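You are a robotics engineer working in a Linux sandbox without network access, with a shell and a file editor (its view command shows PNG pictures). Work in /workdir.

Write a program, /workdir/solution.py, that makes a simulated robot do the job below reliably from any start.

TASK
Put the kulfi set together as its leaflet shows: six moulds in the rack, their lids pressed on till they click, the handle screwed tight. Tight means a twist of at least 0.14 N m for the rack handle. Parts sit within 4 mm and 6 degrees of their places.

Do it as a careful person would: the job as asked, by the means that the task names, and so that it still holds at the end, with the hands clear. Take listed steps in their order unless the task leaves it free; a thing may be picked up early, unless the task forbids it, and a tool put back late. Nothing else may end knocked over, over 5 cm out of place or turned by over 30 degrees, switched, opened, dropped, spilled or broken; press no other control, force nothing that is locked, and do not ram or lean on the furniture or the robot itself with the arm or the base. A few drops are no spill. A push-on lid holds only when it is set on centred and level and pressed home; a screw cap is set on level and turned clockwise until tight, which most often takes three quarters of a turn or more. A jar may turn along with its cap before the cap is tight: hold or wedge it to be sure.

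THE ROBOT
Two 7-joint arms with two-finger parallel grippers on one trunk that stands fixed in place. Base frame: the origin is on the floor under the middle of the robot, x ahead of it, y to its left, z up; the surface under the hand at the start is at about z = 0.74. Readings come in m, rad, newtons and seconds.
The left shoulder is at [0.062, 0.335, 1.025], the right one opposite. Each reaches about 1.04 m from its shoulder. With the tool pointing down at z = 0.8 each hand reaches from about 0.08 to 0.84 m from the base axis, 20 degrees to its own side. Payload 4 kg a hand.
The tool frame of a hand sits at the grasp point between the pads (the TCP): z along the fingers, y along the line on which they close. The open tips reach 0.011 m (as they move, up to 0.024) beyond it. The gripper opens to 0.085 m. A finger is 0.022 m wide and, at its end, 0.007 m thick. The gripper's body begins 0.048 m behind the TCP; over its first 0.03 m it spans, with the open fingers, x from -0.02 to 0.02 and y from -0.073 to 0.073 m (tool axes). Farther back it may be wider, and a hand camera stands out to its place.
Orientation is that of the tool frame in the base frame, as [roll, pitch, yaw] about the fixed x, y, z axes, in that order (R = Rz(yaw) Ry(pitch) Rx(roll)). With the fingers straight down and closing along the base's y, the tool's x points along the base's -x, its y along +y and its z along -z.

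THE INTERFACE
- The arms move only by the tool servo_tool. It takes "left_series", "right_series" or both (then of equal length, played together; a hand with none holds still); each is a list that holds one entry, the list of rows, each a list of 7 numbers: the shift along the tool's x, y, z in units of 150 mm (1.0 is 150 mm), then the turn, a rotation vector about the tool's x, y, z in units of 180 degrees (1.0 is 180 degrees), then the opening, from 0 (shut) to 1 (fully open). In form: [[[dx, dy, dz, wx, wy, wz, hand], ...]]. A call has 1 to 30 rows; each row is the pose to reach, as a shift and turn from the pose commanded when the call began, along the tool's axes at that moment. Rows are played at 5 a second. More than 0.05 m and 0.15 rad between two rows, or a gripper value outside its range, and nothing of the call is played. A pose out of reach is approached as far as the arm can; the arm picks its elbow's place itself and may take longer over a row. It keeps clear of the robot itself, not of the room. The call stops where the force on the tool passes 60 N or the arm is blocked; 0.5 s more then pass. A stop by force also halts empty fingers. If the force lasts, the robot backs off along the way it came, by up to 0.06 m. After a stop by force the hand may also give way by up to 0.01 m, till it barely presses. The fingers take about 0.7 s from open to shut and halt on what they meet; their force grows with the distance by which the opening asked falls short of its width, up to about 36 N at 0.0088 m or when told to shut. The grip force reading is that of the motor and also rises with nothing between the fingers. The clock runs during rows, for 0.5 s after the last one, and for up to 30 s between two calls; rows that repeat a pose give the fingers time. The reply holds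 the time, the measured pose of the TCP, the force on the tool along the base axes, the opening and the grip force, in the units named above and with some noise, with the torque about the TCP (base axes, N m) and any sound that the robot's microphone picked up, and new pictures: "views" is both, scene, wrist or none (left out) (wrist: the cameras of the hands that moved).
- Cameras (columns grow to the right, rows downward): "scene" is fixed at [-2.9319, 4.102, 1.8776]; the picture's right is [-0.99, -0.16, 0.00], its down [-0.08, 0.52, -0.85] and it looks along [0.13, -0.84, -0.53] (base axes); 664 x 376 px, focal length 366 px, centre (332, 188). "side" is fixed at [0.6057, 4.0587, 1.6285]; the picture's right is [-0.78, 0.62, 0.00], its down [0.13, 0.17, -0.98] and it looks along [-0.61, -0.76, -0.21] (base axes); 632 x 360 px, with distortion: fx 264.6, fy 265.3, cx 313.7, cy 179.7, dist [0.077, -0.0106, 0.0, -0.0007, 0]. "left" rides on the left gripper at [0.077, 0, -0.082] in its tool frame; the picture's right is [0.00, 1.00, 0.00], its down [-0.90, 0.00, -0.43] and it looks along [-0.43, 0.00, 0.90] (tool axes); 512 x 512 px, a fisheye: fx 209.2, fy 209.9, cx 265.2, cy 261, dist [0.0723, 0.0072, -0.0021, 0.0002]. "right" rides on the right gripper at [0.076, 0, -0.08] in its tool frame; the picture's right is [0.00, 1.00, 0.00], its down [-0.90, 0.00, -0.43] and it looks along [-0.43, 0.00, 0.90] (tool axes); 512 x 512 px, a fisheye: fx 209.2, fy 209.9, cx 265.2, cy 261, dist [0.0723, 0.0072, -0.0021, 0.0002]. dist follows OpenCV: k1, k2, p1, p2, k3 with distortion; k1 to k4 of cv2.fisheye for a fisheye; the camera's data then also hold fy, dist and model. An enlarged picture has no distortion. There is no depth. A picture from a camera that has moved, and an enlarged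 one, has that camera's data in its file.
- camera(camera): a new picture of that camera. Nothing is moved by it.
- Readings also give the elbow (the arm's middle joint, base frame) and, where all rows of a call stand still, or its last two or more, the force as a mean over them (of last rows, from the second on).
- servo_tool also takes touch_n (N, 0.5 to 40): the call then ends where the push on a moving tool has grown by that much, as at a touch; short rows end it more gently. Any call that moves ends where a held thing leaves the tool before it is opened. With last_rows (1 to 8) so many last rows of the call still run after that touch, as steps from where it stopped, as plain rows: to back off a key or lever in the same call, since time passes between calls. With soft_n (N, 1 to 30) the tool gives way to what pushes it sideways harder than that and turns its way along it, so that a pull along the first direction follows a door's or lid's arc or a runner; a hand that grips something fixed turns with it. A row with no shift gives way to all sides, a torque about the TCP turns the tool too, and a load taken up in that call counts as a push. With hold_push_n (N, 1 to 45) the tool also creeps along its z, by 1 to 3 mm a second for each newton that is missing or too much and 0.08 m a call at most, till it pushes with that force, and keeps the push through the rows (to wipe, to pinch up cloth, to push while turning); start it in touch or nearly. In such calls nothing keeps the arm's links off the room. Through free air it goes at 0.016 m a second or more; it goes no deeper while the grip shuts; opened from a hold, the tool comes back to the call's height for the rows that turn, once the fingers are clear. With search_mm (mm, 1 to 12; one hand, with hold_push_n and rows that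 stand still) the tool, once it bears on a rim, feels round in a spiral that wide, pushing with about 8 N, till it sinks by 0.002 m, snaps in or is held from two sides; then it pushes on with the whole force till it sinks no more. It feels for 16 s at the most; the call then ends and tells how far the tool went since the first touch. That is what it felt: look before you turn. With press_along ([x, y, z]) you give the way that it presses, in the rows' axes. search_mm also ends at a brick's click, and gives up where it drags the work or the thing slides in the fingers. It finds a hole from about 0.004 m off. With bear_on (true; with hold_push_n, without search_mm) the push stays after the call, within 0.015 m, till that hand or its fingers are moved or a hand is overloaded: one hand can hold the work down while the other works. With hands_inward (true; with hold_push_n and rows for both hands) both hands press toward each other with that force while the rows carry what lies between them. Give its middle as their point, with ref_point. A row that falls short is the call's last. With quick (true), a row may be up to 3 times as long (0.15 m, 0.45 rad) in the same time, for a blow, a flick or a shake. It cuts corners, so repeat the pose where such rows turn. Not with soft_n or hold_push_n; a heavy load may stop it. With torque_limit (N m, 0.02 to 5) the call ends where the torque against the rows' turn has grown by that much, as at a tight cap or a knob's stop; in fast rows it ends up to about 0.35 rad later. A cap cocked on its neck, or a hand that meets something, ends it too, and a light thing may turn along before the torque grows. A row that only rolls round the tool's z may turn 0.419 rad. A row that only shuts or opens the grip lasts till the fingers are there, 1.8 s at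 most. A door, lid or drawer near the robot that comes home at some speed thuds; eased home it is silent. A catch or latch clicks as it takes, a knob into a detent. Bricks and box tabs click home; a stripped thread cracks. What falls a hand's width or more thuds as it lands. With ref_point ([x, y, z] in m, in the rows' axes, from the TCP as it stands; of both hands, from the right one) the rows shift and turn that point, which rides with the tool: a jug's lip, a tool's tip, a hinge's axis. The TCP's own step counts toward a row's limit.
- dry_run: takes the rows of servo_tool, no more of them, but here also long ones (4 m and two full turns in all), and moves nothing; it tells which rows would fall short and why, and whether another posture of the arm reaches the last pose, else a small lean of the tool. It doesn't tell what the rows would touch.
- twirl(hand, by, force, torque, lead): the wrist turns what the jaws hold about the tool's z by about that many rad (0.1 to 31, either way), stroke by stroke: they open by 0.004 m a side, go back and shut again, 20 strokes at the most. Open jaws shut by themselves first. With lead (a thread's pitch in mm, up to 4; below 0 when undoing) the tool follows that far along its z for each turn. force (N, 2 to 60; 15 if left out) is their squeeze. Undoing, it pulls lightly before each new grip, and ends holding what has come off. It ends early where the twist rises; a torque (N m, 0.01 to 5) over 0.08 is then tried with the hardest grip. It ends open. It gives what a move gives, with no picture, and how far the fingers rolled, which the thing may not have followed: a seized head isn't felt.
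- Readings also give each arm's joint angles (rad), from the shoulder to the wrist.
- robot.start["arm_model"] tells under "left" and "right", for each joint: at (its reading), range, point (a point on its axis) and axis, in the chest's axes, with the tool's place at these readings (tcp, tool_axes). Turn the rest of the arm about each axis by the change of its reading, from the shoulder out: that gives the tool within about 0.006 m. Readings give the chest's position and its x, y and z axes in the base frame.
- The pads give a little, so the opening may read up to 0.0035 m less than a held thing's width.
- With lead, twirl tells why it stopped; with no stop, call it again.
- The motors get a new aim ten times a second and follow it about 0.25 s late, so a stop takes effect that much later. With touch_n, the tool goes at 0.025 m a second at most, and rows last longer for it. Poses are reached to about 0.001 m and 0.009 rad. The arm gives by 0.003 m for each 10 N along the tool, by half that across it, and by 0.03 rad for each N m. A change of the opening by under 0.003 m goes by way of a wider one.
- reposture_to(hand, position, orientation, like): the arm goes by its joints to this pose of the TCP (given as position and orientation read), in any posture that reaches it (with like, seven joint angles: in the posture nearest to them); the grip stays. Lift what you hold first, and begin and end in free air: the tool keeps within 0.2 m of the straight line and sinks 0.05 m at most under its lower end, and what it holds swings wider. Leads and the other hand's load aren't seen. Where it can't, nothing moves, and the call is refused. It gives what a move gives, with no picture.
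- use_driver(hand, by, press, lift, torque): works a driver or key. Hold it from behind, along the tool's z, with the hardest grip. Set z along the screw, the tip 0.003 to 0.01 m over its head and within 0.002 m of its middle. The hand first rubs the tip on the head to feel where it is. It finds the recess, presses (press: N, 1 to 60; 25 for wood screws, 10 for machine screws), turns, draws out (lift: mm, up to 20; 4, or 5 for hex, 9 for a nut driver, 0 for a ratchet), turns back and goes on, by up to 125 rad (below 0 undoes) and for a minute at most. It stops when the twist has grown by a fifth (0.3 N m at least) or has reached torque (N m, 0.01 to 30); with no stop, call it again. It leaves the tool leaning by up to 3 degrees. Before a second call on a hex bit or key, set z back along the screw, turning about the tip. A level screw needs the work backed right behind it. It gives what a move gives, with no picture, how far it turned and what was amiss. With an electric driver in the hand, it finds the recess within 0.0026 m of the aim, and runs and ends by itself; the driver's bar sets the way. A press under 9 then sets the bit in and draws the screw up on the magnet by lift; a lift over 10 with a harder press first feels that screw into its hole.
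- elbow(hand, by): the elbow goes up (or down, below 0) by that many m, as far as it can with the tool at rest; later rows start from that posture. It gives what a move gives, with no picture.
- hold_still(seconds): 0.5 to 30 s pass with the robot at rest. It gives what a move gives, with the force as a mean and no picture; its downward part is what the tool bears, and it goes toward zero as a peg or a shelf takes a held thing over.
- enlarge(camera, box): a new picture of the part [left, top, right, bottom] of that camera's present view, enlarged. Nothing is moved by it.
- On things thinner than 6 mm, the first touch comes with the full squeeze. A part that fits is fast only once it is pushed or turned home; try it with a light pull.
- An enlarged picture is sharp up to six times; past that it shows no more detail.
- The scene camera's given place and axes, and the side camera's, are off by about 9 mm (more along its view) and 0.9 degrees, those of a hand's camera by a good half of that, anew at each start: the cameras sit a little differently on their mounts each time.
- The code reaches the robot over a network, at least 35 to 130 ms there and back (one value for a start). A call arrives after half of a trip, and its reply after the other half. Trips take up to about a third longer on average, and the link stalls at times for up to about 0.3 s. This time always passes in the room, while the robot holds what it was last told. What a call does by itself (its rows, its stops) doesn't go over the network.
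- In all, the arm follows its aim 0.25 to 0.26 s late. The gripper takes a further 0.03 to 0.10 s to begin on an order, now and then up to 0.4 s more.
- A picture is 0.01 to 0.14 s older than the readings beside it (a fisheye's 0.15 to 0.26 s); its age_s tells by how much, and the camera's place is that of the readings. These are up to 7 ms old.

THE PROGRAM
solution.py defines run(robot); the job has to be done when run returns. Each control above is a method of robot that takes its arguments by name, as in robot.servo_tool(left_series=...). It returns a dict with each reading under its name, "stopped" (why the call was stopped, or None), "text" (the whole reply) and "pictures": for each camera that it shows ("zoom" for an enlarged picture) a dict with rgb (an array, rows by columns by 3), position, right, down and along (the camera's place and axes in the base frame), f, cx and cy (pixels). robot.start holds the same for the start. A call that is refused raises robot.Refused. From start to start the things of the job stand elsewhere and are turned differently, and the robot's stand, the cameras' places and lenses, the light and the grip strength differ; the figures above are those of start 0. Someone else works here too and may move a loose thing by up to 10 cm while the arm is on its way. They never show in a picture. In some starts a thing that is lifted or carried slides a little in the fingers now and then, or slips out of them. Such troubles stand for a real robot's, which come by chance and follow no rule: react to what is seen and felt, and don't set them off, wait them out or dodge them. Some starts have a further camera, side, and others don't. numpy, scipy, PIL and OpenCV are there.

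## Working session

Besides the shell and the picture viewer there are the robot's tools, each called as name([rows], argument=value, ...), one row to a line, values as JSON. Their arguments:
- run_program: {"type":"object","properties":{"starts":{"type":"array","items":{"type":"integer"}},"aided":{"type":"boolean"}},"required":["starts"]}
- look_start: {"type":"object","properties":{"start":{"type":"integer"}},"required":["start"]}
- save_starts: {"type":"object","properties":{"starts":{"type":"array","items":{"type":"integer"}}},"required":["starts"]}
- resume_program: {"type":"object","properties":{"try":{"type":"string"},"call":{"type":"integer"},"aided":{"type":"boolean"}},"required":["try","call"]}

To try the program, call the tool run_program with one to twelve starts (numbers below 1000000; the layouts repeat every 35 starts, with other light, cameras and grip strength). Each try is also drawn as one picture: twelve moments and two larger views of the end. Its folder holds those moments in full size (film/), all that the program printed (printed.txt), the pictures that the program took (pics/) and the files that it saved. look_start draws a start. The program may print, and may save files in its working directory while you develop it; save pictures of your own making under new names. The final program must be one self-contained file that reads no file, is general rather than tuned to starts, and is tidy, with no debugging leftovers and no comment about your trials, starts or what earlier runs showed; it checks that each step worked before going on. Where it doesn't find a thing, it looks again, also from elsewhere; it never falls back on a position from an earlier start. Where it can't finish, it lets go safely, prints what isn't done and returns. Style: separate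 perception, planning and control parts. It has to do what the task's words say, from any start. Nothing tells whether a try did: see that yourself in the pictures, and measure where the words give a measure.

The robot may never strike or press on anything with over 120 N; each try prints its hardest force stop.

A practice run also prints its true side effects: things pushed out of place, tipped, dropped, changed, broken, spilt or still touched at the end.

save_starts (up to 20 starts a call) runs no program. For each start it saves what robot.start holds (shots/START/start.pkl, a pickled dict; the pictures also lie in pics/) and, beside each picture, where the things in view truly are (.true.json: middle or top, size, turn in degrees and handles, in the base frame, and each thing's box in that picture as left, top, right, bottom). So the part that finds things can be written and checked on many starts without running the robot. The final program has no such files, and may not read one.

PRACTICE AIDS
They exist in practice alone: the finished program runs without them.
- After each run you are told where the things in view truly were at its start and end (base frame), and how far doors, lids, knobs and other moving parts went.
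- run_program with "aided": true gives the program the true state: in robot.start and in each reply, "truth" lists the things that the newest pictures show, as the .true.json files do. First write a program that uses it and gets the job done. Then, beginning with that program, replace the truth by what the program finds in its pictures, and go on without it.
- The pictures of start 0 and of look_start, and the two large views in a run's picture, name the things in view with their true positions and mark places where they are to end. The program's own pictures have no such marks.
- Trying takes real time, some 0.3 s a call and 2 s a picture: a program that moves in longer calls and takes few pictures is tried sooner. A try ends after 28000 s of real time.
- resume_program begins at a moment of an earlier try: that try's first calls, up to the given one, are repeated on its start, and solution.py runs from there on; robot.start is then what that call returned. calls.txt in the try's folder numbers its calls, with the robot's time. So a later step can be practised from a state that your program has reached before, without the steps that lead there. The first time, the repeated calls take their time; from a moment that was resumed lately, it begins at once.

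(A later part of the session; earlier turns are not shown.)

```bash
cd /workdir && cat src/50_job.py | tail -n +331; cat dev/rp.py; cat dev/mos.py; ls runs/036_start8030/pics | grep png | sed -n 60,110p | tr '\n' ' '
```

```text
        arm = next((arm for arm in self.arms if arm.load), None)
        if arm is None:
            return self.fetch(name)
        self.placings += 1
        approach = arm.load.name == name and self.placings <= 3 and self.plan_place(arm, arm.load, arm.grasp)
        if approach:
            self.place(arm, approach)
        else:
            self.put_down(arm)

    def place(self, arm, approach):
        """Tries to set the load into its place on the rack. If it doesn't go in, it stays in the hand."""
        kind, hole = arm.load.kind, approach.choice
        goal = self.line_up(arm, approach)
        if not {"mould": self.sink_mould, "lid": self.press_lid, "handle": self.find_stud}[kind](arm, goal, hole):
            print(f"The {arm.load.name} didn't go into its place.")
            return self.ascend(arm, approach)
        arm.release()
        self.ascend(arm, approach)
        if kind == "handle":
            self.measure_rack(arm, 0.01)
        self.measure_seat(arm, kind, hole)
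        rack = self.scene.rack
        self.scene.rack = replace(rack, turned=0.0) if kind == "handle" else rack.filled(hole, kind)

    def line_up(self, arm, approach):
        """Brings the load just over its place on the rack, and returns the tool's goal."""
        kind, hole = arm.load.kind, approach.choice
        self.go(arm, approach)
        self.measure_rack(arm)
        place = self.scene.rack.seat(kind, hole)
        if kind == "lid":
            mouth = self.measure_seat(arm, "mould", hole).along(LID_SEAT - MOULD_SEAT)
            place = place.moved(Pose((mouth - place.pose.p) * [1, 1, 0]))
        self.measure_load(arm)
        goal = corrected(approach.goal, arm.load, place)
        self.descend(arm, self.planner(arm), replace(approach, goal=goal), DROP_IN[kind] * UP)
        return goal

    def sink_mould(self, arm, goal, _):
        arm.glide(goal.shifted(0.014 * UP), touch_n=4)
        if arm.tool.p[2] < goal.p[2] + 0.017:
            arm.press(goal.shifted(-0.002 * UP), 2.5)
        print("   in", ((arm.tool.p - goal.p) * 1000).round(1), arm.force)  # dev
        return arm.tool.p[2] < goal.p[2] + 0.004

    def press_lid(self, arm, goal, hole):
        arm.reach(goal.shifted(0.012 * UP))
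        if any(arm.press(goal.shifted(-0.004 * UP), force) for force in (12, 8)):
            self.clicked.add(hole)
        print("   press", hole in self.clicked, ((arm.tool.p - goal.p) * 1000).round(1), arm.force)  # dev
        return hole in self.clicked or (arm.force[2] > 3 and arm.tool.p[2] < goal.p[2] + 0.004)

    def find_stud(self, arm, goal, _):
        goal = goal.shifted(globals().get("OFFSET", 0))  # dev
        arm.reach(goal.shifted(0.008 * UP))
        arm.press(goal.shifted(-0.005 * UP), 3)
        print("   stud", ((arm.tool.p - goal.p) * 1000).round(1), arm.force)  # dev
        if 0.002 < arm.tool.p[2] - goal.p[2] < 0.007:
            arm.bear_down(3, search_mm=4)
            print("   search", ((arm.tool.p - goal.p) * 1000).round(1), arm.force)  # dev
        return -0.003 < arm.tool.p[2] - goal.p[2] < 0.002

    def poise(self, arm, goals):
        """Brings the shut fingertips near the best of these goals on the rack. Returns an approach ending in touch."""
        self.rise(arm)
        arm.set_fingers(PRESSING_WIDTH)
        approach = self.planner(arm).best(goals, 0.06)
        self.go(arm, approach)
        before = self.scene.rack.plate.pose
        self.measure_rack(arm)
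        approach = replace(approach, goal=self.scene.rack.plate.pose @ before.inverse() @ approach.goal)
        self.descend(arm, self.planner(arm), approach, 0.01 * UP)
        return replace(approach, goal=approach.goal.shifted(-PRESSING_GAP * UP))

    def press_home(self, hole):
        """Presses a lid home with the fingertips; one that was home already sits low and stays silent."""
        lid = self.scene.rack.seat("lid", hole)
        arm = min((arm for arm in self.arms if arm.load is None),
                  key=lambda arm: np.linalg.norm(lid.middle - arm.kinematics.shoulder) + 0.3 * self.whim())
        approach = self.poise(arm, press_goals(lid))
        clicked = arm.press(approach.goal.shifted(-0.01 * UP), 25)
        height = arm.tool.p[2] - approach.goal.p[2]
        print("   press home", hole, clicked, round(height * 1000, 1), arm.force)  # dev
        arm.glide(approach.hover)
        if not clicked and abs(height) > 0.002:
            raise Mishap(f"the {lid.name} doesn't click")
        self.clicked.add(hole)

    def hold_rack(self, arm):
        """Bears down on the rack's plate, so that it can't turn. Returns the approach taken."""
        approach = self.poise(arm, holding_goals(self.scene.rack))
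        arm.press(approach.goal.shifted(-0.005 * UP), 3)
        for _ in range(3):
            if not arm.bear_down(12, bear_on=True)["stopped"]:
                break
        print("   hold", arm.hand, ((arm.tool.p - approach.goal.p) * 1000).round(1), arm.force, arm.tool.axis, arm.posture.round(1))  # dev
        if arm.force[2] < 6 or abs(arm.tool.p[2] - approach.goal.p[2]) > 0.006:
            raise Mishap(f"the {arm.hand} hand doesn't bear on the rack")
        return approach

    def screw(self):
        """Screws the handle tight with one hand while the other holds the rack down."""
        arm, holder = self.arms[::-1 if self.setbacks % 3 == 2 else 1]
        hold = self.hold_rack(holder)
        self.rise(arm)
        arm.set_fingers(GRASPS["handle"].ajar)
        handle = self.scene.rack.handle
        approach = plan_stroke(self.planner(arm, without=handle, alone=False), handle)
        self.go(arm, approach, alone=False)
        slant, closing, sweep = approach.choice
        print("   stroke", approach.choice, arm.posture.round(1))  # dev
        self.measure_rack(arm)
        approach = replace(approach, goal=grip_on(self.scene.rack.handle, GRASPS["handle"], slant, closing)[0])
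        self.descend(arm, self.planner(arm, without=self.scene.rack.handle, alone=False), approach, 0.03 * UP)
        self.twists = [0.0]
        for _ in range(int(1.5 * THREAD_ANGLE / sweep)):
            start, _ = grip_on(self.scene.rack.handle, GRASPS["handle"], slant, closing)
            arm.reach(start)
            angle = self.stroke(arm, sweep)
            if self.turned_enough():
                break
            arm.play([screwed(start, self.scene.rack.handle, back) for back in spaced(angle, 0, 0.13)])
        self.ascend(arm, approach)
        self.ascend(holder, hold)
        if max(self.twists) < TIGHT:
            raise Mishap("the handle doesn't get tight")
        if self.scene.rack.turned < 0.6 * THREAD_ANGLE:
            self.twists = [0.0]
            raise Mishap("the handle binds before it is down")

    def turned_enough(self):
        """Whether the twist has reached its aim, or has stayed short of it so long that the fingers must slip."""
        return max(self.twists) >= TWIST or sum(twist > FREE_TWIST for twist in self.twists) >= 20

    def stroke(self, arm, sweep):
        """Grips the handle, turns it by up to the sweep and lets go. Returns the angle.

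        It goes slowly near the thread's end, and once the thread resists it feels the twist after each small step.
        """
        rack = self.scene.rack
        arm.grip(rack.handle, GRASPS["handle"])
        start, angle, doubts = arm.tool, 0.0, 0
        while angle < sweep - 0.05 and not self.turned_enough():
            if doubts or self.twists[-1] > FREE_TWIST:
                arm.play([screwed(start, rack.handle, angle + more) for more in (0.02, 0.04, 0.04)])
                angle, doubts = angle + 0.04, max(0, doubts - 1)
            else:
                free = THREAD_ANGLE - 3.5 - rack.turned
                steps = spaced(angle, min(sweep, free), 0.13) if free > angle + 0.3 else spaced(angle, sweep, 0.03)[:30]
                poses = [screwed(start, rack.handle, step) for step in steps]
                stopped = arm.play(poses, torque_limit=FREE_TWIST)["stopped"]
                angle, doubts = (arm.tool.angle_to(start), 3) if stopped else (steps[-1], 0)
            self.twists.append(arm.twist_about(rack.handle))
            print("   turn", round(angle, 2), round(arm.tool.angle_to(start), 2), "left", round(THREAD_ANGLE - rack.turned - angle, 2), doubts, "twist", round(self.twists[-1], 3), arm.force) if doubts or self.twists[-1] > 0.06 else 0  # dev
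        self.scene.rack = replace(rack, turned=rack.turned + angle)
        arm.set_fingers(GRASPS["handle"].ajar)
        return angle

    # ------------------------------------------------------------ the whole

    def look_over(self):
        """Checks the finished set. A lid that is off its place, since its mould leans, has to be pressed once more."""
        view = self.inspect_rack()
        self.clicked -= lids_astray(view, self.scene.rack)
        if len(self.left_to_do()) > 1:
            raise Mishap("the set isn't as the leaflet shows it")
        self.approved = True

    def left_to_do(self):
        """The steps that aren't done yet, in the leaflet's order, as (words, action)."""
        rack = self.scene.rack or Rack(None)
        self.clicked &= {hole for hole, content in enumerate(rack.holes) if content == "lid"}
        steps = [("put a mould in", partial(self.add, "mould"))] * rack.holes.count("")
        for hole in sorted(set(range(6)) - self.clicked, key=lambda hole: (hole % 3, rack.holes[hole] != "lid")):
            name = f"{COLOURS[hole % 3]} lid"
            if rack.holes[hole] == "lid":
                steps.append((f"press a {name} home", partial(self.press_home, hole)))
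            else:
                steps.append((f"put a {name} on", partial(self.add, name)))
        steps += [("put the handle on", partial(self.add, "handle"))] * (rack.handle is None)
        steps += [("screw the handle tight", self.screw)] * (rack.handle is None or max(self.twists) < TIGHT)
        return steps + [("look the set over", self.look_over)] * (not self.approved)

    def work(self):
        """Takes stock and then does what is left to do."""
        for arm in self.arms:
            self.rise(arm)
        if len(self.calibrated) < len(self.arms):
            self.calibrate()
        self.survey()
        moves = 0
        while steps := self.left_to_do():
            words, action = steps[0]
            if len(steps) < self.fewest:
                self.fewest, self.setbacks, moves = len(steps), 0, 0
            if moves > PATIENCE:
                raise Mishap(f"the tries to {words} lead nowhere")
            action()
            moves += 1

    def leave(self):
        """Puts down what is still held and takes the hands away."""
        for arm in self.arms:
            with suppress(Mishap):
                self.rise(arm)
        for arm in self.arms:
            with suppress(Mishap):
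                if arm.load:
                    self.put_down(arm)
                self.park(arm)


def run(robot):
    """Does the job. After each mishap it takes stock anew and goes on from there."""
    job = Job(robot)
    while job.left_to_do() and job.setbacks < PATIENCE:
        try:
            job.work()
        except Mishap as mishap:
            print(f"Looking again, since {mishap}.")
            job.setbacks += 1
    job.leave()
    undone = [words for words, _ in job.left_to_do()]
    if undone:
        print(f"Not done: {'; '.join(undone)}.")
    else:
        print(f"Done; the handle was tightened with {max(job.twists):.2f} N m.")
"""views from the saved pictures of a run without a log"""
exec(open('/workdir/dev/lib.py').read())
from fake import Fake
class Replay:
    def __init__(s,d,start):
        s.d=d; s.job=Job(Fake(start)); s.arm={a.hand:a for a in s.job.arms}
    def view(s,n,hand=None,width=0.085,load=None):
        f=glob.glob(f'/workdir/runs/{s.d}/pics/{n:03d}_*.png')[0]; kind=f[:-4].split('_')[-1]
        arm=s.arm[hand or kind]
        pic=json.load(open(f[:-4]+'.json')); pic['rgb']=cv2.imread(f)[...,::-1].copy()
        cam=Pose(np.array(pic['position']),Rotation.from_matrix(np.stack([pic[k] for k in ('right','down','along')],1)).as_matrix())
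        return View(pic,arm.mount,cam@arm.camera.inverse(),width,arm.table if kind=='zoom' else None,load)
    def calibrate(s,hand,nums,plate):
        V=[s.view(n,hand) for n in nums]
        m,plate,sup=calibrate(V,plate); s.arm[hand].mount=m; print(hand,m*1000,plate.pose.p,sup)
        return plate,V
import sys,cv2,numpy as np,glob
d=sys.argv[1]; size=int(sys.argv[2]); cols=int(sys.argv[3]); ims=[]
for n in sys.argv[4:]:
    f=glob.glob(f'{d}/pics/{int(n):03d}_*.png')[0]
    im=cv2.resize(cv2.imread(f),(size,size),interpolation=cv2.INTER_AREA); cv2.putText(im,f.split('/')[-1],(4,16),0,0.55,(0,255,255),1,cv2.LINE_AA); ims.append(im)
ims+=[np.zeros_like(ims[0])]*(-len(ims)%cols)
cv2.imwrite('dev/a.png',np.vstack([np.hstack(ims[i:i+cols]) for i in range(0,len(ims),cols)]))
273_zoom.png 279_zoom.png 282_zoom.png 283_zoom.png 284_zoom.png 292_zoom.png 297_right.png 298_zoom.png 307_right.png 310_right.png 313_right.png 317_left.png 320_left.png 323_left.png 328_zoom.png 331_left.png 334_left.png 337_left.png 342_right.png 345_right.png 348_right.png 352_zoom.png 356_right.png 359_right.png 362_right.png 366_left.png 369_left.png 372_left.png 377_zoom.png 380_left.png 383_left.png 386_left.png 389_left.png 392_left.png 397_right.png 400_right.png 403_right.png 407_zoom.png 410_zoom.png 414_zoom.png 417_zoom.png 420_right.png 423_right.png 426_right.png 431_left.png 434_left.png 437_left.png 441_zoom.png 444_left.png 447_left.png 451_left.png 
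```

```bash
cd /workdir && python dev/mos.py runs/036_start8030 512 3 297 298 307 310 342 356
```

```text
(no output)
```

View /workdir/dev/a.png

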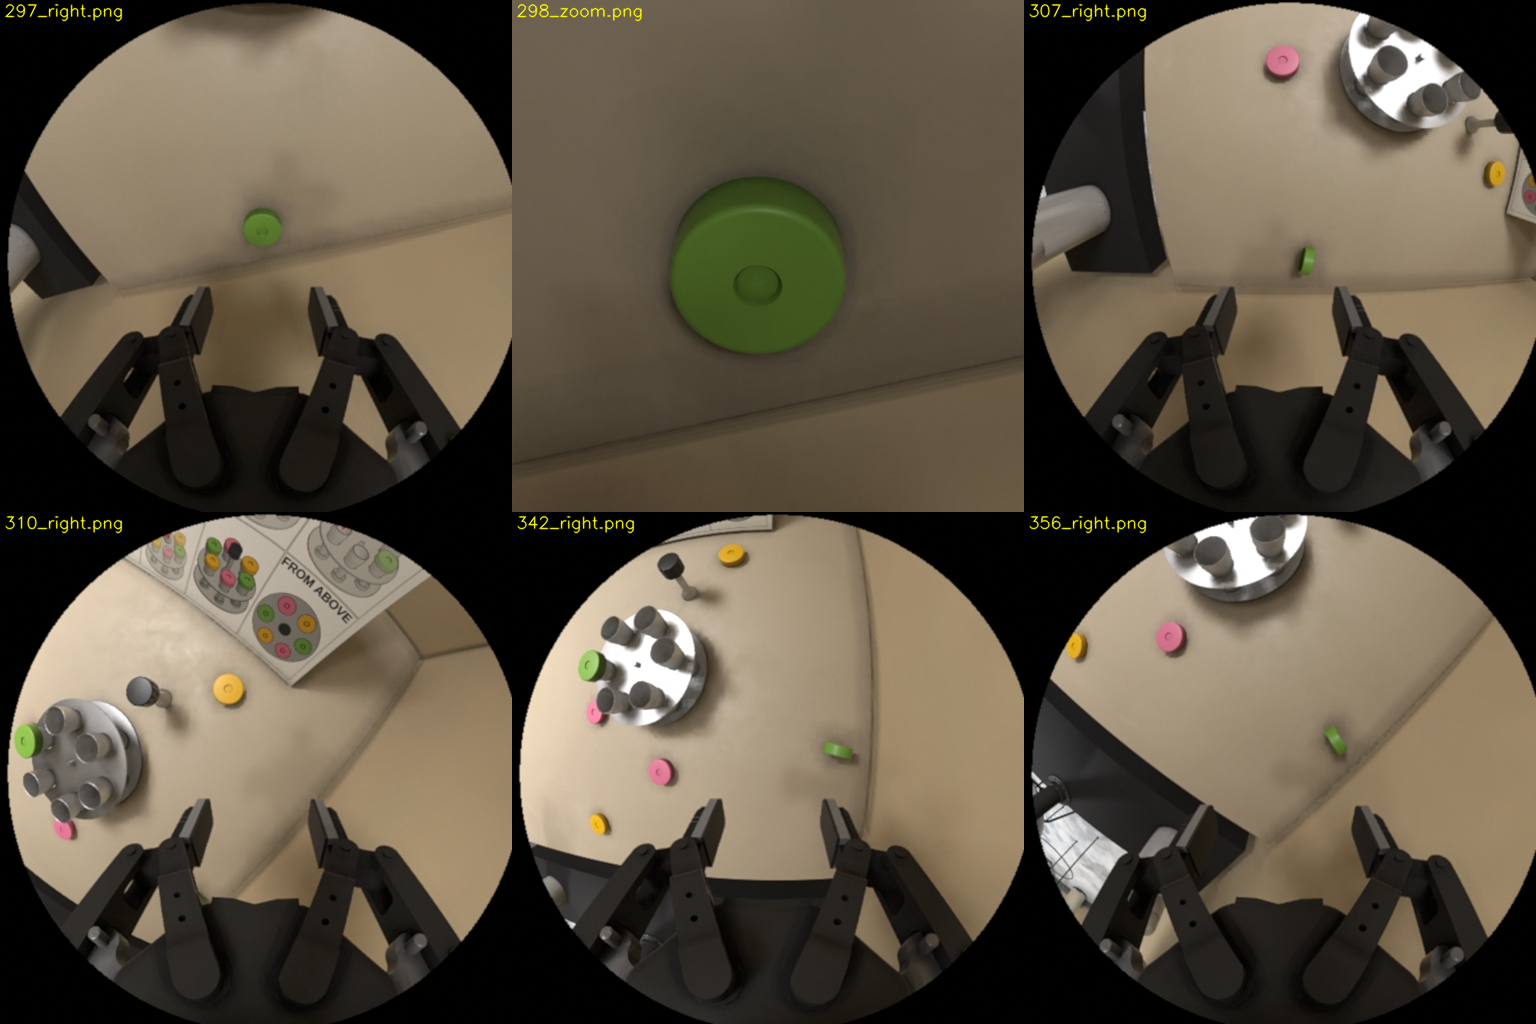

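```bash
cd /workdir && cat src/30_plan.py | head -300
```

```text
# ======================================================================================
# Planning
# ======================================================================================

TRAVEL_FLOOR = TABLE + 0.11    # on its way, a hand and its load stay above all that stands on the table
CAMERA_IN_TOOL, SIGHT_IN_TOOL = np.array([0.077, 0, -0.082]), unit([-0.27, 0, 0.96])
PEERING_LEAN = np.radians(48)
MAST = np.array([0.02, 0.0, 0.09, 1.6])
LEAST_WRIST_BEND, MOST_ELBOW_BEND = 0.15, 2.48    # beyond these the robot may swing its elbow out
NEAREST_LEAFLET, NEAREST_WALL = 0.80, -0.48    # assumed until they have been seen
# The room left to the joints' limits, the arm and the hand; a plan leaves more, since close looks will correct it.
PLANNING_MARGINS, LEAST_MARGINS = (0.07, 0.005, 0.002), (0.04, -0.003, 0.0003)


class Kinematics:
    """An arm as the robot describes it. Postures come in rows of seven joint angles."""

    def __init__(self, model, chest):
        self.at, self.limits = np.array(model["at"]), np.array(model["range"])
        self.limits[5, 0] = LEAST_WRIST_BEND
        self.limits[3, 1] = min(self.limits[3, 1], MOST_ELBOW_BEND)
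        self.axes, self.points = unit(model["axis"]), np.array(model["point"]) + chest
        tool_axes = Rotation.from_matrix(np.array(model["tool_axes"]).T).as_matrix()
        self.tool = Pose(np.array(model["tcp"]) + chest, tool_axes)
        tcp, self.stretched, points, axes = (column[0] for column in self.forward(np.zeros((1, 7))))
        self.signs, self.shoulder = np.sign(axes.sum(1)), points[1]
        self.upper_arm, self.forearm, self.hand = np.diff([*points[[1, 3, 5], 2], tcp[2]])

    def forward(self, q):
        """For each posture the tool's place and axes, and each joint's place and axis."""
        spins = turn(((q - self.at)[..., None] * self.axes).reshape(-1, 3)).reshape(-1, 7, 3, 3)
        R, shift = np.tile(np.eye(3), (len(q), 1, 1)), np.zeros((len(q), 3))
        points, axes = [], []
        for j in range(7):
            points.append(R @ self.points[j] + shift)
            axes.append(R @ self.axes[j])
            R = R @ spins[:, j]
            shift = points[-1] - R @ self.points[j]
        return R @ self.tool.p + shift, R @ self.tool.R, np.stack(points, 1), np.stack(axes, 1)

    def pose(self, posture):
        return Pose(*(column[0] for column in self.forward(posture[None])[:2]))

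    def settle(self, q, pose):
        """The postures in which the robot's own servo would reach that nearby pose, and their misses."""
        for _ in range(4):
            p, R, points, axes = self.forward(q)
            J = np.concatenate([np.cross(axes, p[:, None] - points), axes], 2)
            miss = np.hstack([pose.p - p, Rotation.from_matrix(pose.R @ R.transpose(0, 2, 1)).as_rotvec()])
            q = q + (J @ np.linalg.solve(J.transpose(0, 2, 1) @ J + 1e-5 * np.eye(6), miss[..., None]))[..., 0]
        return q, np.abs(miss).max(1)

    def reaches(self, pose):
        span = np.linalg.norm(pose.p - self.hand * pose.axis - self.shoulder)
        return 0.27 < span < self.upper_arm + self.forearm - 0.008

    def postures(self, pose):
        """Postures that come close to the pose, with the elbow swung to various sides."""
        def euler(M):
            return np.stack([np.arctan2(M[:, 1, 2], M[:, 0, 2]), np.arccos(M[:, 2, 2].clip(-1, 1)),
                             np.arctan2(M[:, 2, 1], -M[:, 2, 0])], 1)

        if not self.reaches(pose):
            return np.zeros((0, 7))
        line = pose.p - self.hand * pose.axis - self.shoulder
        span, swivels = np.linalg.norm(line), np.linspace(-1.4, 1.4, 15)
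        lift = np.arccos((self.upper_arm ** 2 + span ** 2 - self.forearm ** 2) / (2 * self.upper_arm * span))
        upper = (np.sin(lift) * level(swivels) + np.cos(lift) * UP) @ axes_from(line, UP).T
        fore = unit(line - self.upper_arm * upper)
        hinge = unit(np.cross(upper, fore))
        shoulder = np.stack([np.cross(hinge, upper), hinge, upper], 2)
        wrist = np.stack([np.cross(hinge, fore), hinge, fore], 1) @ pose.R @ self.stretched.T
        bend = np.arccos((upper * fore).sum(1))
        q = np.column_stack([euler(shoulder), bend, euler(wrist)]) * self.signs
        return q[self.slack(q) > 0.1]

    def slack(self, q):
        return np.minimum(q - self.limits[:, 0], self.limits[:, 1] - q).min(-1)

    def balls(self, q):
        """Balls that cover the arm from the shoulder to the gripper's base: their middles and radii."""
        p, R, points, _ = self.forward(q)
        knots = [points[:, 1], points[:, 3], points[:, 5], p - 0.19 * R[:, :, 2]]
        middles = [a + share * (b - a) for a, b, count in zip(knots, knots[1:], (7, 6, 3))
                   for share in np.arange(1, count + 1) / count]
        return np.stack(middles, 1), np.repeat([0.07, 0.08, 0.054, 0.06, 0.048], [6, 1, 5, 1, 3])

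    def envelope(self, posture, width):
        """Balls (x, y, z, radius) that cover the whole arm with its hand."""
        middles, radii = self.balls(posture[None])
        groups = [(middles[0], radii), (self.shoulder - np.outer([0, 0.1, 0.2], UP), 0.07),
                  (self.pose(posture).place(hand_points(round(width, 3))[::2]), 0.003)]
        return np.vstack([np.column_stack(np.broadcast_arrays(*points.T, radius)) for points, radius in groups])


@lru_cache
def hand_points(width):
    """Points on the surface of a hand that is open to that width, in the tool frame."""
    points = []
    for box in np.vstack([finger_boxes(width), WRIST_BOXES]):
        low, high = box[0::2], box[1::2]
        grid = np.array(list(product(*[np.linspace(a, b, int((b - a) / 0.014) + 2) for a, b in zip(low, high)])))
        points.append(grid[((grid == low) | (grid == high)).any(1)])
    return np.vstack(points)


class Space:
    """What an arm has to keep clear of: the things of the scene, the mast and some balls of the other arm.

    The parts of the set may be counted on to give way by so much.
    """

    def __init__(self, scene, balls, without=None, give=0.0):
        parts = [posts_of(part) - give * np.array([0, 0, 1, 0.5]) for part in scene.parts() if part is not without]
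        self.posts = np.vstack([MAST, np.insert(scene.clutter, 2, 0.008, axis=1), *parts])
        self.wall = NEAREST_WALL if scene.wall is None else scene.wall - 0.004
        self.leaflet, self.balls = scene.leaflet, balls

    def gaps(self, points):
        """The distance of each point from the nearest thing above the table; negative inside of one."""
        flat = points.reshape(-1, 3)
        low, high = flat.min(0), flat.max(0)
        x, y, z = self.leaflet.inverse().place(flat).T if self.leaflet else (flat - [NEAREST_LEAFLET, 0, TABLE]).T
        beside = np.abs(y) - (LEAFLET_WIDTH / 2 if self.leaflet else np.inf)
        gap = np.maximum.reduce([z * np.sin(LEAFLET_LEAN) - x * np.cos(LEAFLET_LEAN), beside, z - LEAFLET_HEIGHT])
        gap = np.minimum(gap, flat[:, 1] - self.wall)
        posts = self.posts[(np.linalg.norm(self.posts[:, :2] - self.posts[:, :2].clip(low[:2], high[:2]), axis=1)
                            < self.posts[:, 2] + 0.08) & (self.posts[:, 3] > low[2] - 0.08)]
        balls = self.balls[np.linalg.norm(self.balls[:, :3] - self.balls[:, :3].clip(low, high), axis=1)
                           < self.balls[:, 3] + 0.1]
        to_posts = np.maximum(cdist(flat[:, :2], posts[:, :2]) - posts[:, 2], flat[:, 2:] - posts[:, 3])
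        to_balls = cdist(flat, balls[:, :3]) - balls[:, 3] - 0.02
        gap = np.column_stack([gap, to_posts, to_balls]).min(1)
        return gap.reshape(points.shape[:-1])


@dataclass(eq=False)
class Approach:
    """A way to bring the tool to a goal: by the joints to the lookout, and on in straight lines by way of the hover."""
    goal: Pose
    hover: Pose
    lookout: Pose
    cost: float
    posture: np.ndarray = None
    choice: object = None


class Planner:
    """Plans for one arm, from its present posture, with a hand that is open to some width and may carry a load.

    The whim is a function that gives a random cost, so that a plan that has failed isn't simply made again.
    """

    def __init__(self, kinematics, posture, space, width, load, whim):
        self.kinematics, self.posture, self.space, self.whim = kinematics, posture, space, whim
        self.width, self.hand = width, hand_points(round(width, 3))
        self.beyond_tips = self.hand[:, 2] < fingertip(width) - 0.005
        self.carried = np.vstack([self.hand, *load.pieces(12)]) if load else self.hand

    def hand_gap(self, tool):
        points = tool.place(self.hand)
        return self.space.gaps(points).min() if points[self.beyond_tips, 2].min() > TABLE + 0.001 else -1.0

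    def arm_gaps(self, q):
        middles, radii = self.kinematics.balls(q)
        return (np.minimum(self.space.gaps(middles), middles[..., 2] - TABLE - 0.05) - radii).min(1)

    def strain(self, q):
        """How awkward postures are: far from here, twisted, near a limit or near a thing."""
        return (0.15 * np.abs(q - self.posture).max(1) + 0.04 * (q[:, 0::2] ** 2).sum(1)
                + 0.05 / self.kinematics.slack(q).clip(0.02) + 0.006 / self.arm_gaps(q).clip(0.0005))

    def raised(self, tool):
        return tool.shifted(UP * max(0, TRAVEL_FLOOR + 0.012 - tool.place(self.carried)[:, 2].min()))

    def blindness(self, tool, watched):
        """A cost for a pose from which the gripper hides most of the rack, or a tall thing some of a loose part."""
        if watched.kind != "rack":
            return 6 * np.mean(~past_posts(tool.place(CAMERA_IN_TOOL), watched.pieces(8)[0], self.space.posts))
        seen = past_fingers(CAMERA_IN_TOOL, tool.inverse().place(watched.pieces(24)[0]), self.width, 0.001)
        return 10 * max(0, 0.35 - seen.mean())

    def follow(self, q, poses, margins=PLANNING_MARGINS):
        """The postures after straight moves through these poses, and which of them stay clear all the way."""
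        (for_joints, for_arm, for_hand), good = margins, np.ones(len(q), bool)
        for start, end in zip(poses, poses[1:]):
            count = int(max(np.linalg.norm(end.p - start.p) / 0.04, start.angle_to(end) / 0.2)) + 1
            for share in np.arange(1, count + 1) / count:
                pose = start.toward(end, share)
                q, miss = self.kinematics.settle(q, pose)
                good &= (miss < 0.001) & (self.kinematics.slack(q) > for_joints) & (self.arm_gaps(q) > for_arm)
                good &= self.hand_gap(pose) > for_hand
        return q, good

    def can_follow(self, posture, poses):
        return self.follow(posture[None], [self.kinematics.pose(posture), *poses], LEAST_MARGINS)[1][0]

    def approaches(self, goals, stand_off=0.0, watched=None):
        """The workable approaches to goals that come as (tool pose, cost, choice), the cheapest first.

        The watched part is the one that the camera should see from the lookout.
        """
        drafts = []
        for goal, cost, choice in goals:
            hover = self.raised(goal.shifted(-stand_off * goal.axis))
            if not (self.kinematics.reaches(goal) and self.kinematics.reaches(hover)):
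                continue
            gap, q = self.hand_gap(goal), self.kinematics.postures(goal)
            if gap > 0.0025 and len(q):
                lookout = self.raised(peering(hover))
                cost += 0.003 / gap + self.strain(q).min() + self.whim()
                cost += 0 if watched is None else self.blindness(lookout, watched)
                drafts.append(Approach(goal, hover, lookout, cost, choice=choice))
        for draft in sorted(drafts, key=lambda draft: draft.cost):
            at_goal, _ = self.kinematics.settle(self.kinematics.postures(draft.goal), draft.goal)
            entry = draft.goal.shifted(0.03 * upward(draft.goal.R[:, 1]))
            outside, good = self.follow(at_goal, [draft.goal, entry, draft.hover, draft.lookout])
            good &= (self.arm_gaps(at_goal) > 0.005) & (self.arm_gaps(outside) > 0.005)
            if good.any():
                strain = self.strain(at_goal) + self.strain(outside)
                yield replace(draft, posture=outside[good][strain[good].argmin()])

    def best(self, goals, stand_off=0.0, watched=None):
        return next(self.approaches(goals, stand_off, watched), None)

    def room(self, q):
        """How much more room than it needs for travelling the arm has in each posture."""
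        p, R, _, _ = self.kinematics.forward(q)
        points = p[:, None] + self.carried[::3] @ R.transpose(0, 2, 1)
        hand = np.minimum(self.space.gaps(points) - 0.012, points[..., 2] - TRAVEL_FLOOR).min(1)
        return np.minimum(hand, self.arm_gaps(q) - 0.005)

    def route(self, goal, random):
        """Postures that lead to that one, each in a straight line of the joints from the last, or None."""
        def line(a, b):
            return np.linspace(a, b, 3 + int(np.abs(b - a).sum() / 0.08))

        def length(way):
            return np.abs(np.diff([self.posture, *way], axis=0)).max(1).sum() + 0.4 * len(way)

        def legs(a, b):
            """The robot only keeps to the joints' line where the tool stays near its own straight line."""
            p = self.kinematics.forward(line(a, b))[0]
            stray = np.linalg.norm(p - np.linspace(p[0], p[-1], len(p)), axis=1).max()
            if stray < 0.12 and p[:, 2].min() > min(p[0, 2], p[-1, 2]) - 0.03:
                return [b]
            return legs(a, (a + b) / 2) + legs((a + b) / 2, b)

        ends = np.array([self.posture, goal])
        least = min(0, *(np.maximum(self.room(ends), [-1, -0.012]) - 0.001))
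        lifted = [self.kinematics.settle(end[None], self.kinematics.pose(end).shifted([-0.02, 0, 0.06]))[0][0]
                  for end in ends]
        vias = [ends.mean(0) + random.normal(0, spread, 7) for spread in np.linspace(0.1, 0.8, 150)]
        ways = [[*first, *middle, *last, goal] for first in ([], lifted[:1]) for last in ([], lifted[1:])
                for middle in [[], *[[via] for via in vias]]]
        verdicts = {}
        for way in sorted(ways, key=length):
            pairs = list(zip([self.posture, *way], way))
            for a, b in pairs:
                key = (a.tobytes(), b.tobytes())
                if key not in verdicts:
                    verdicts[key] = self.kinematics.slack(b) > 0.05 and self.room(line(a, b)).min() >= least
                if not verdicts[key]:
                    break
            else:
                return [leg for a, b in pairs for leg in legs(a, b)]
        return None


# ---------------------------------------------------------------- goals for the tool

def leaning(heading, lean, roll=0.0):
    """Tool axes with the fingers leaning from straight down toward that heading; unrolled, the camera is on top."""
    fingers = np.sin(lean) * level(heading) - np.cos(lean) * UP
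    return axes_from(fingers, level(heading) + UP * np.sin(lean)) @ turn(roll * UP)


def peering(tool):
    """The tool's pose, tipped down if need be till the camera sees past the fingers what lies under them."""
    excess = max(0, np.arccos(np.clip(-tool.axis[2], -1, 1)) - PEERING_LEAN)
    return tool.turned(excess * unit(np.cross(UP, tool.axis)), tool.p)


def viewpoint(target, axes, distance):
    return Pose(target - axes @ (CAMERA_IN_TOOL + distance * SIGHT_IN_TOOL), axes)


def viewpoints(target, distance, slant_cost=3.0):
    """Goals from which the camera sees the target; those that look straight down cost least."""
    for heading, lean, roll in product(np.radians(range(-90, 91, 30)), np.radians([0, 15, 30, 45]), (-0.7, 0, 0.7)):
        axes = leaning(heading, lean, roll)
        yield viewpoint(target, axes, distance), slant_cost * (1 + (axes @ SIGHT_IN_TOOL)[2]), None


def varied_approaches(planner, target, nearest, count):
    """Approaches to views of the target that differ as much as can be in direction, roll and distance."""
    easy = [approach for distance in (nearest, nearest + 0.06)
            for approach, _ in zip(planner.approaches(viewpoints(target, distance, 0.5)), range(36))]
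    chosen = sorted(easy, key=lambda approach: approach.cost)[:1]
    easy = [approach for approach in easy if np.abs(approach.posture - chosen[0].posture).max() < 1.7]
```

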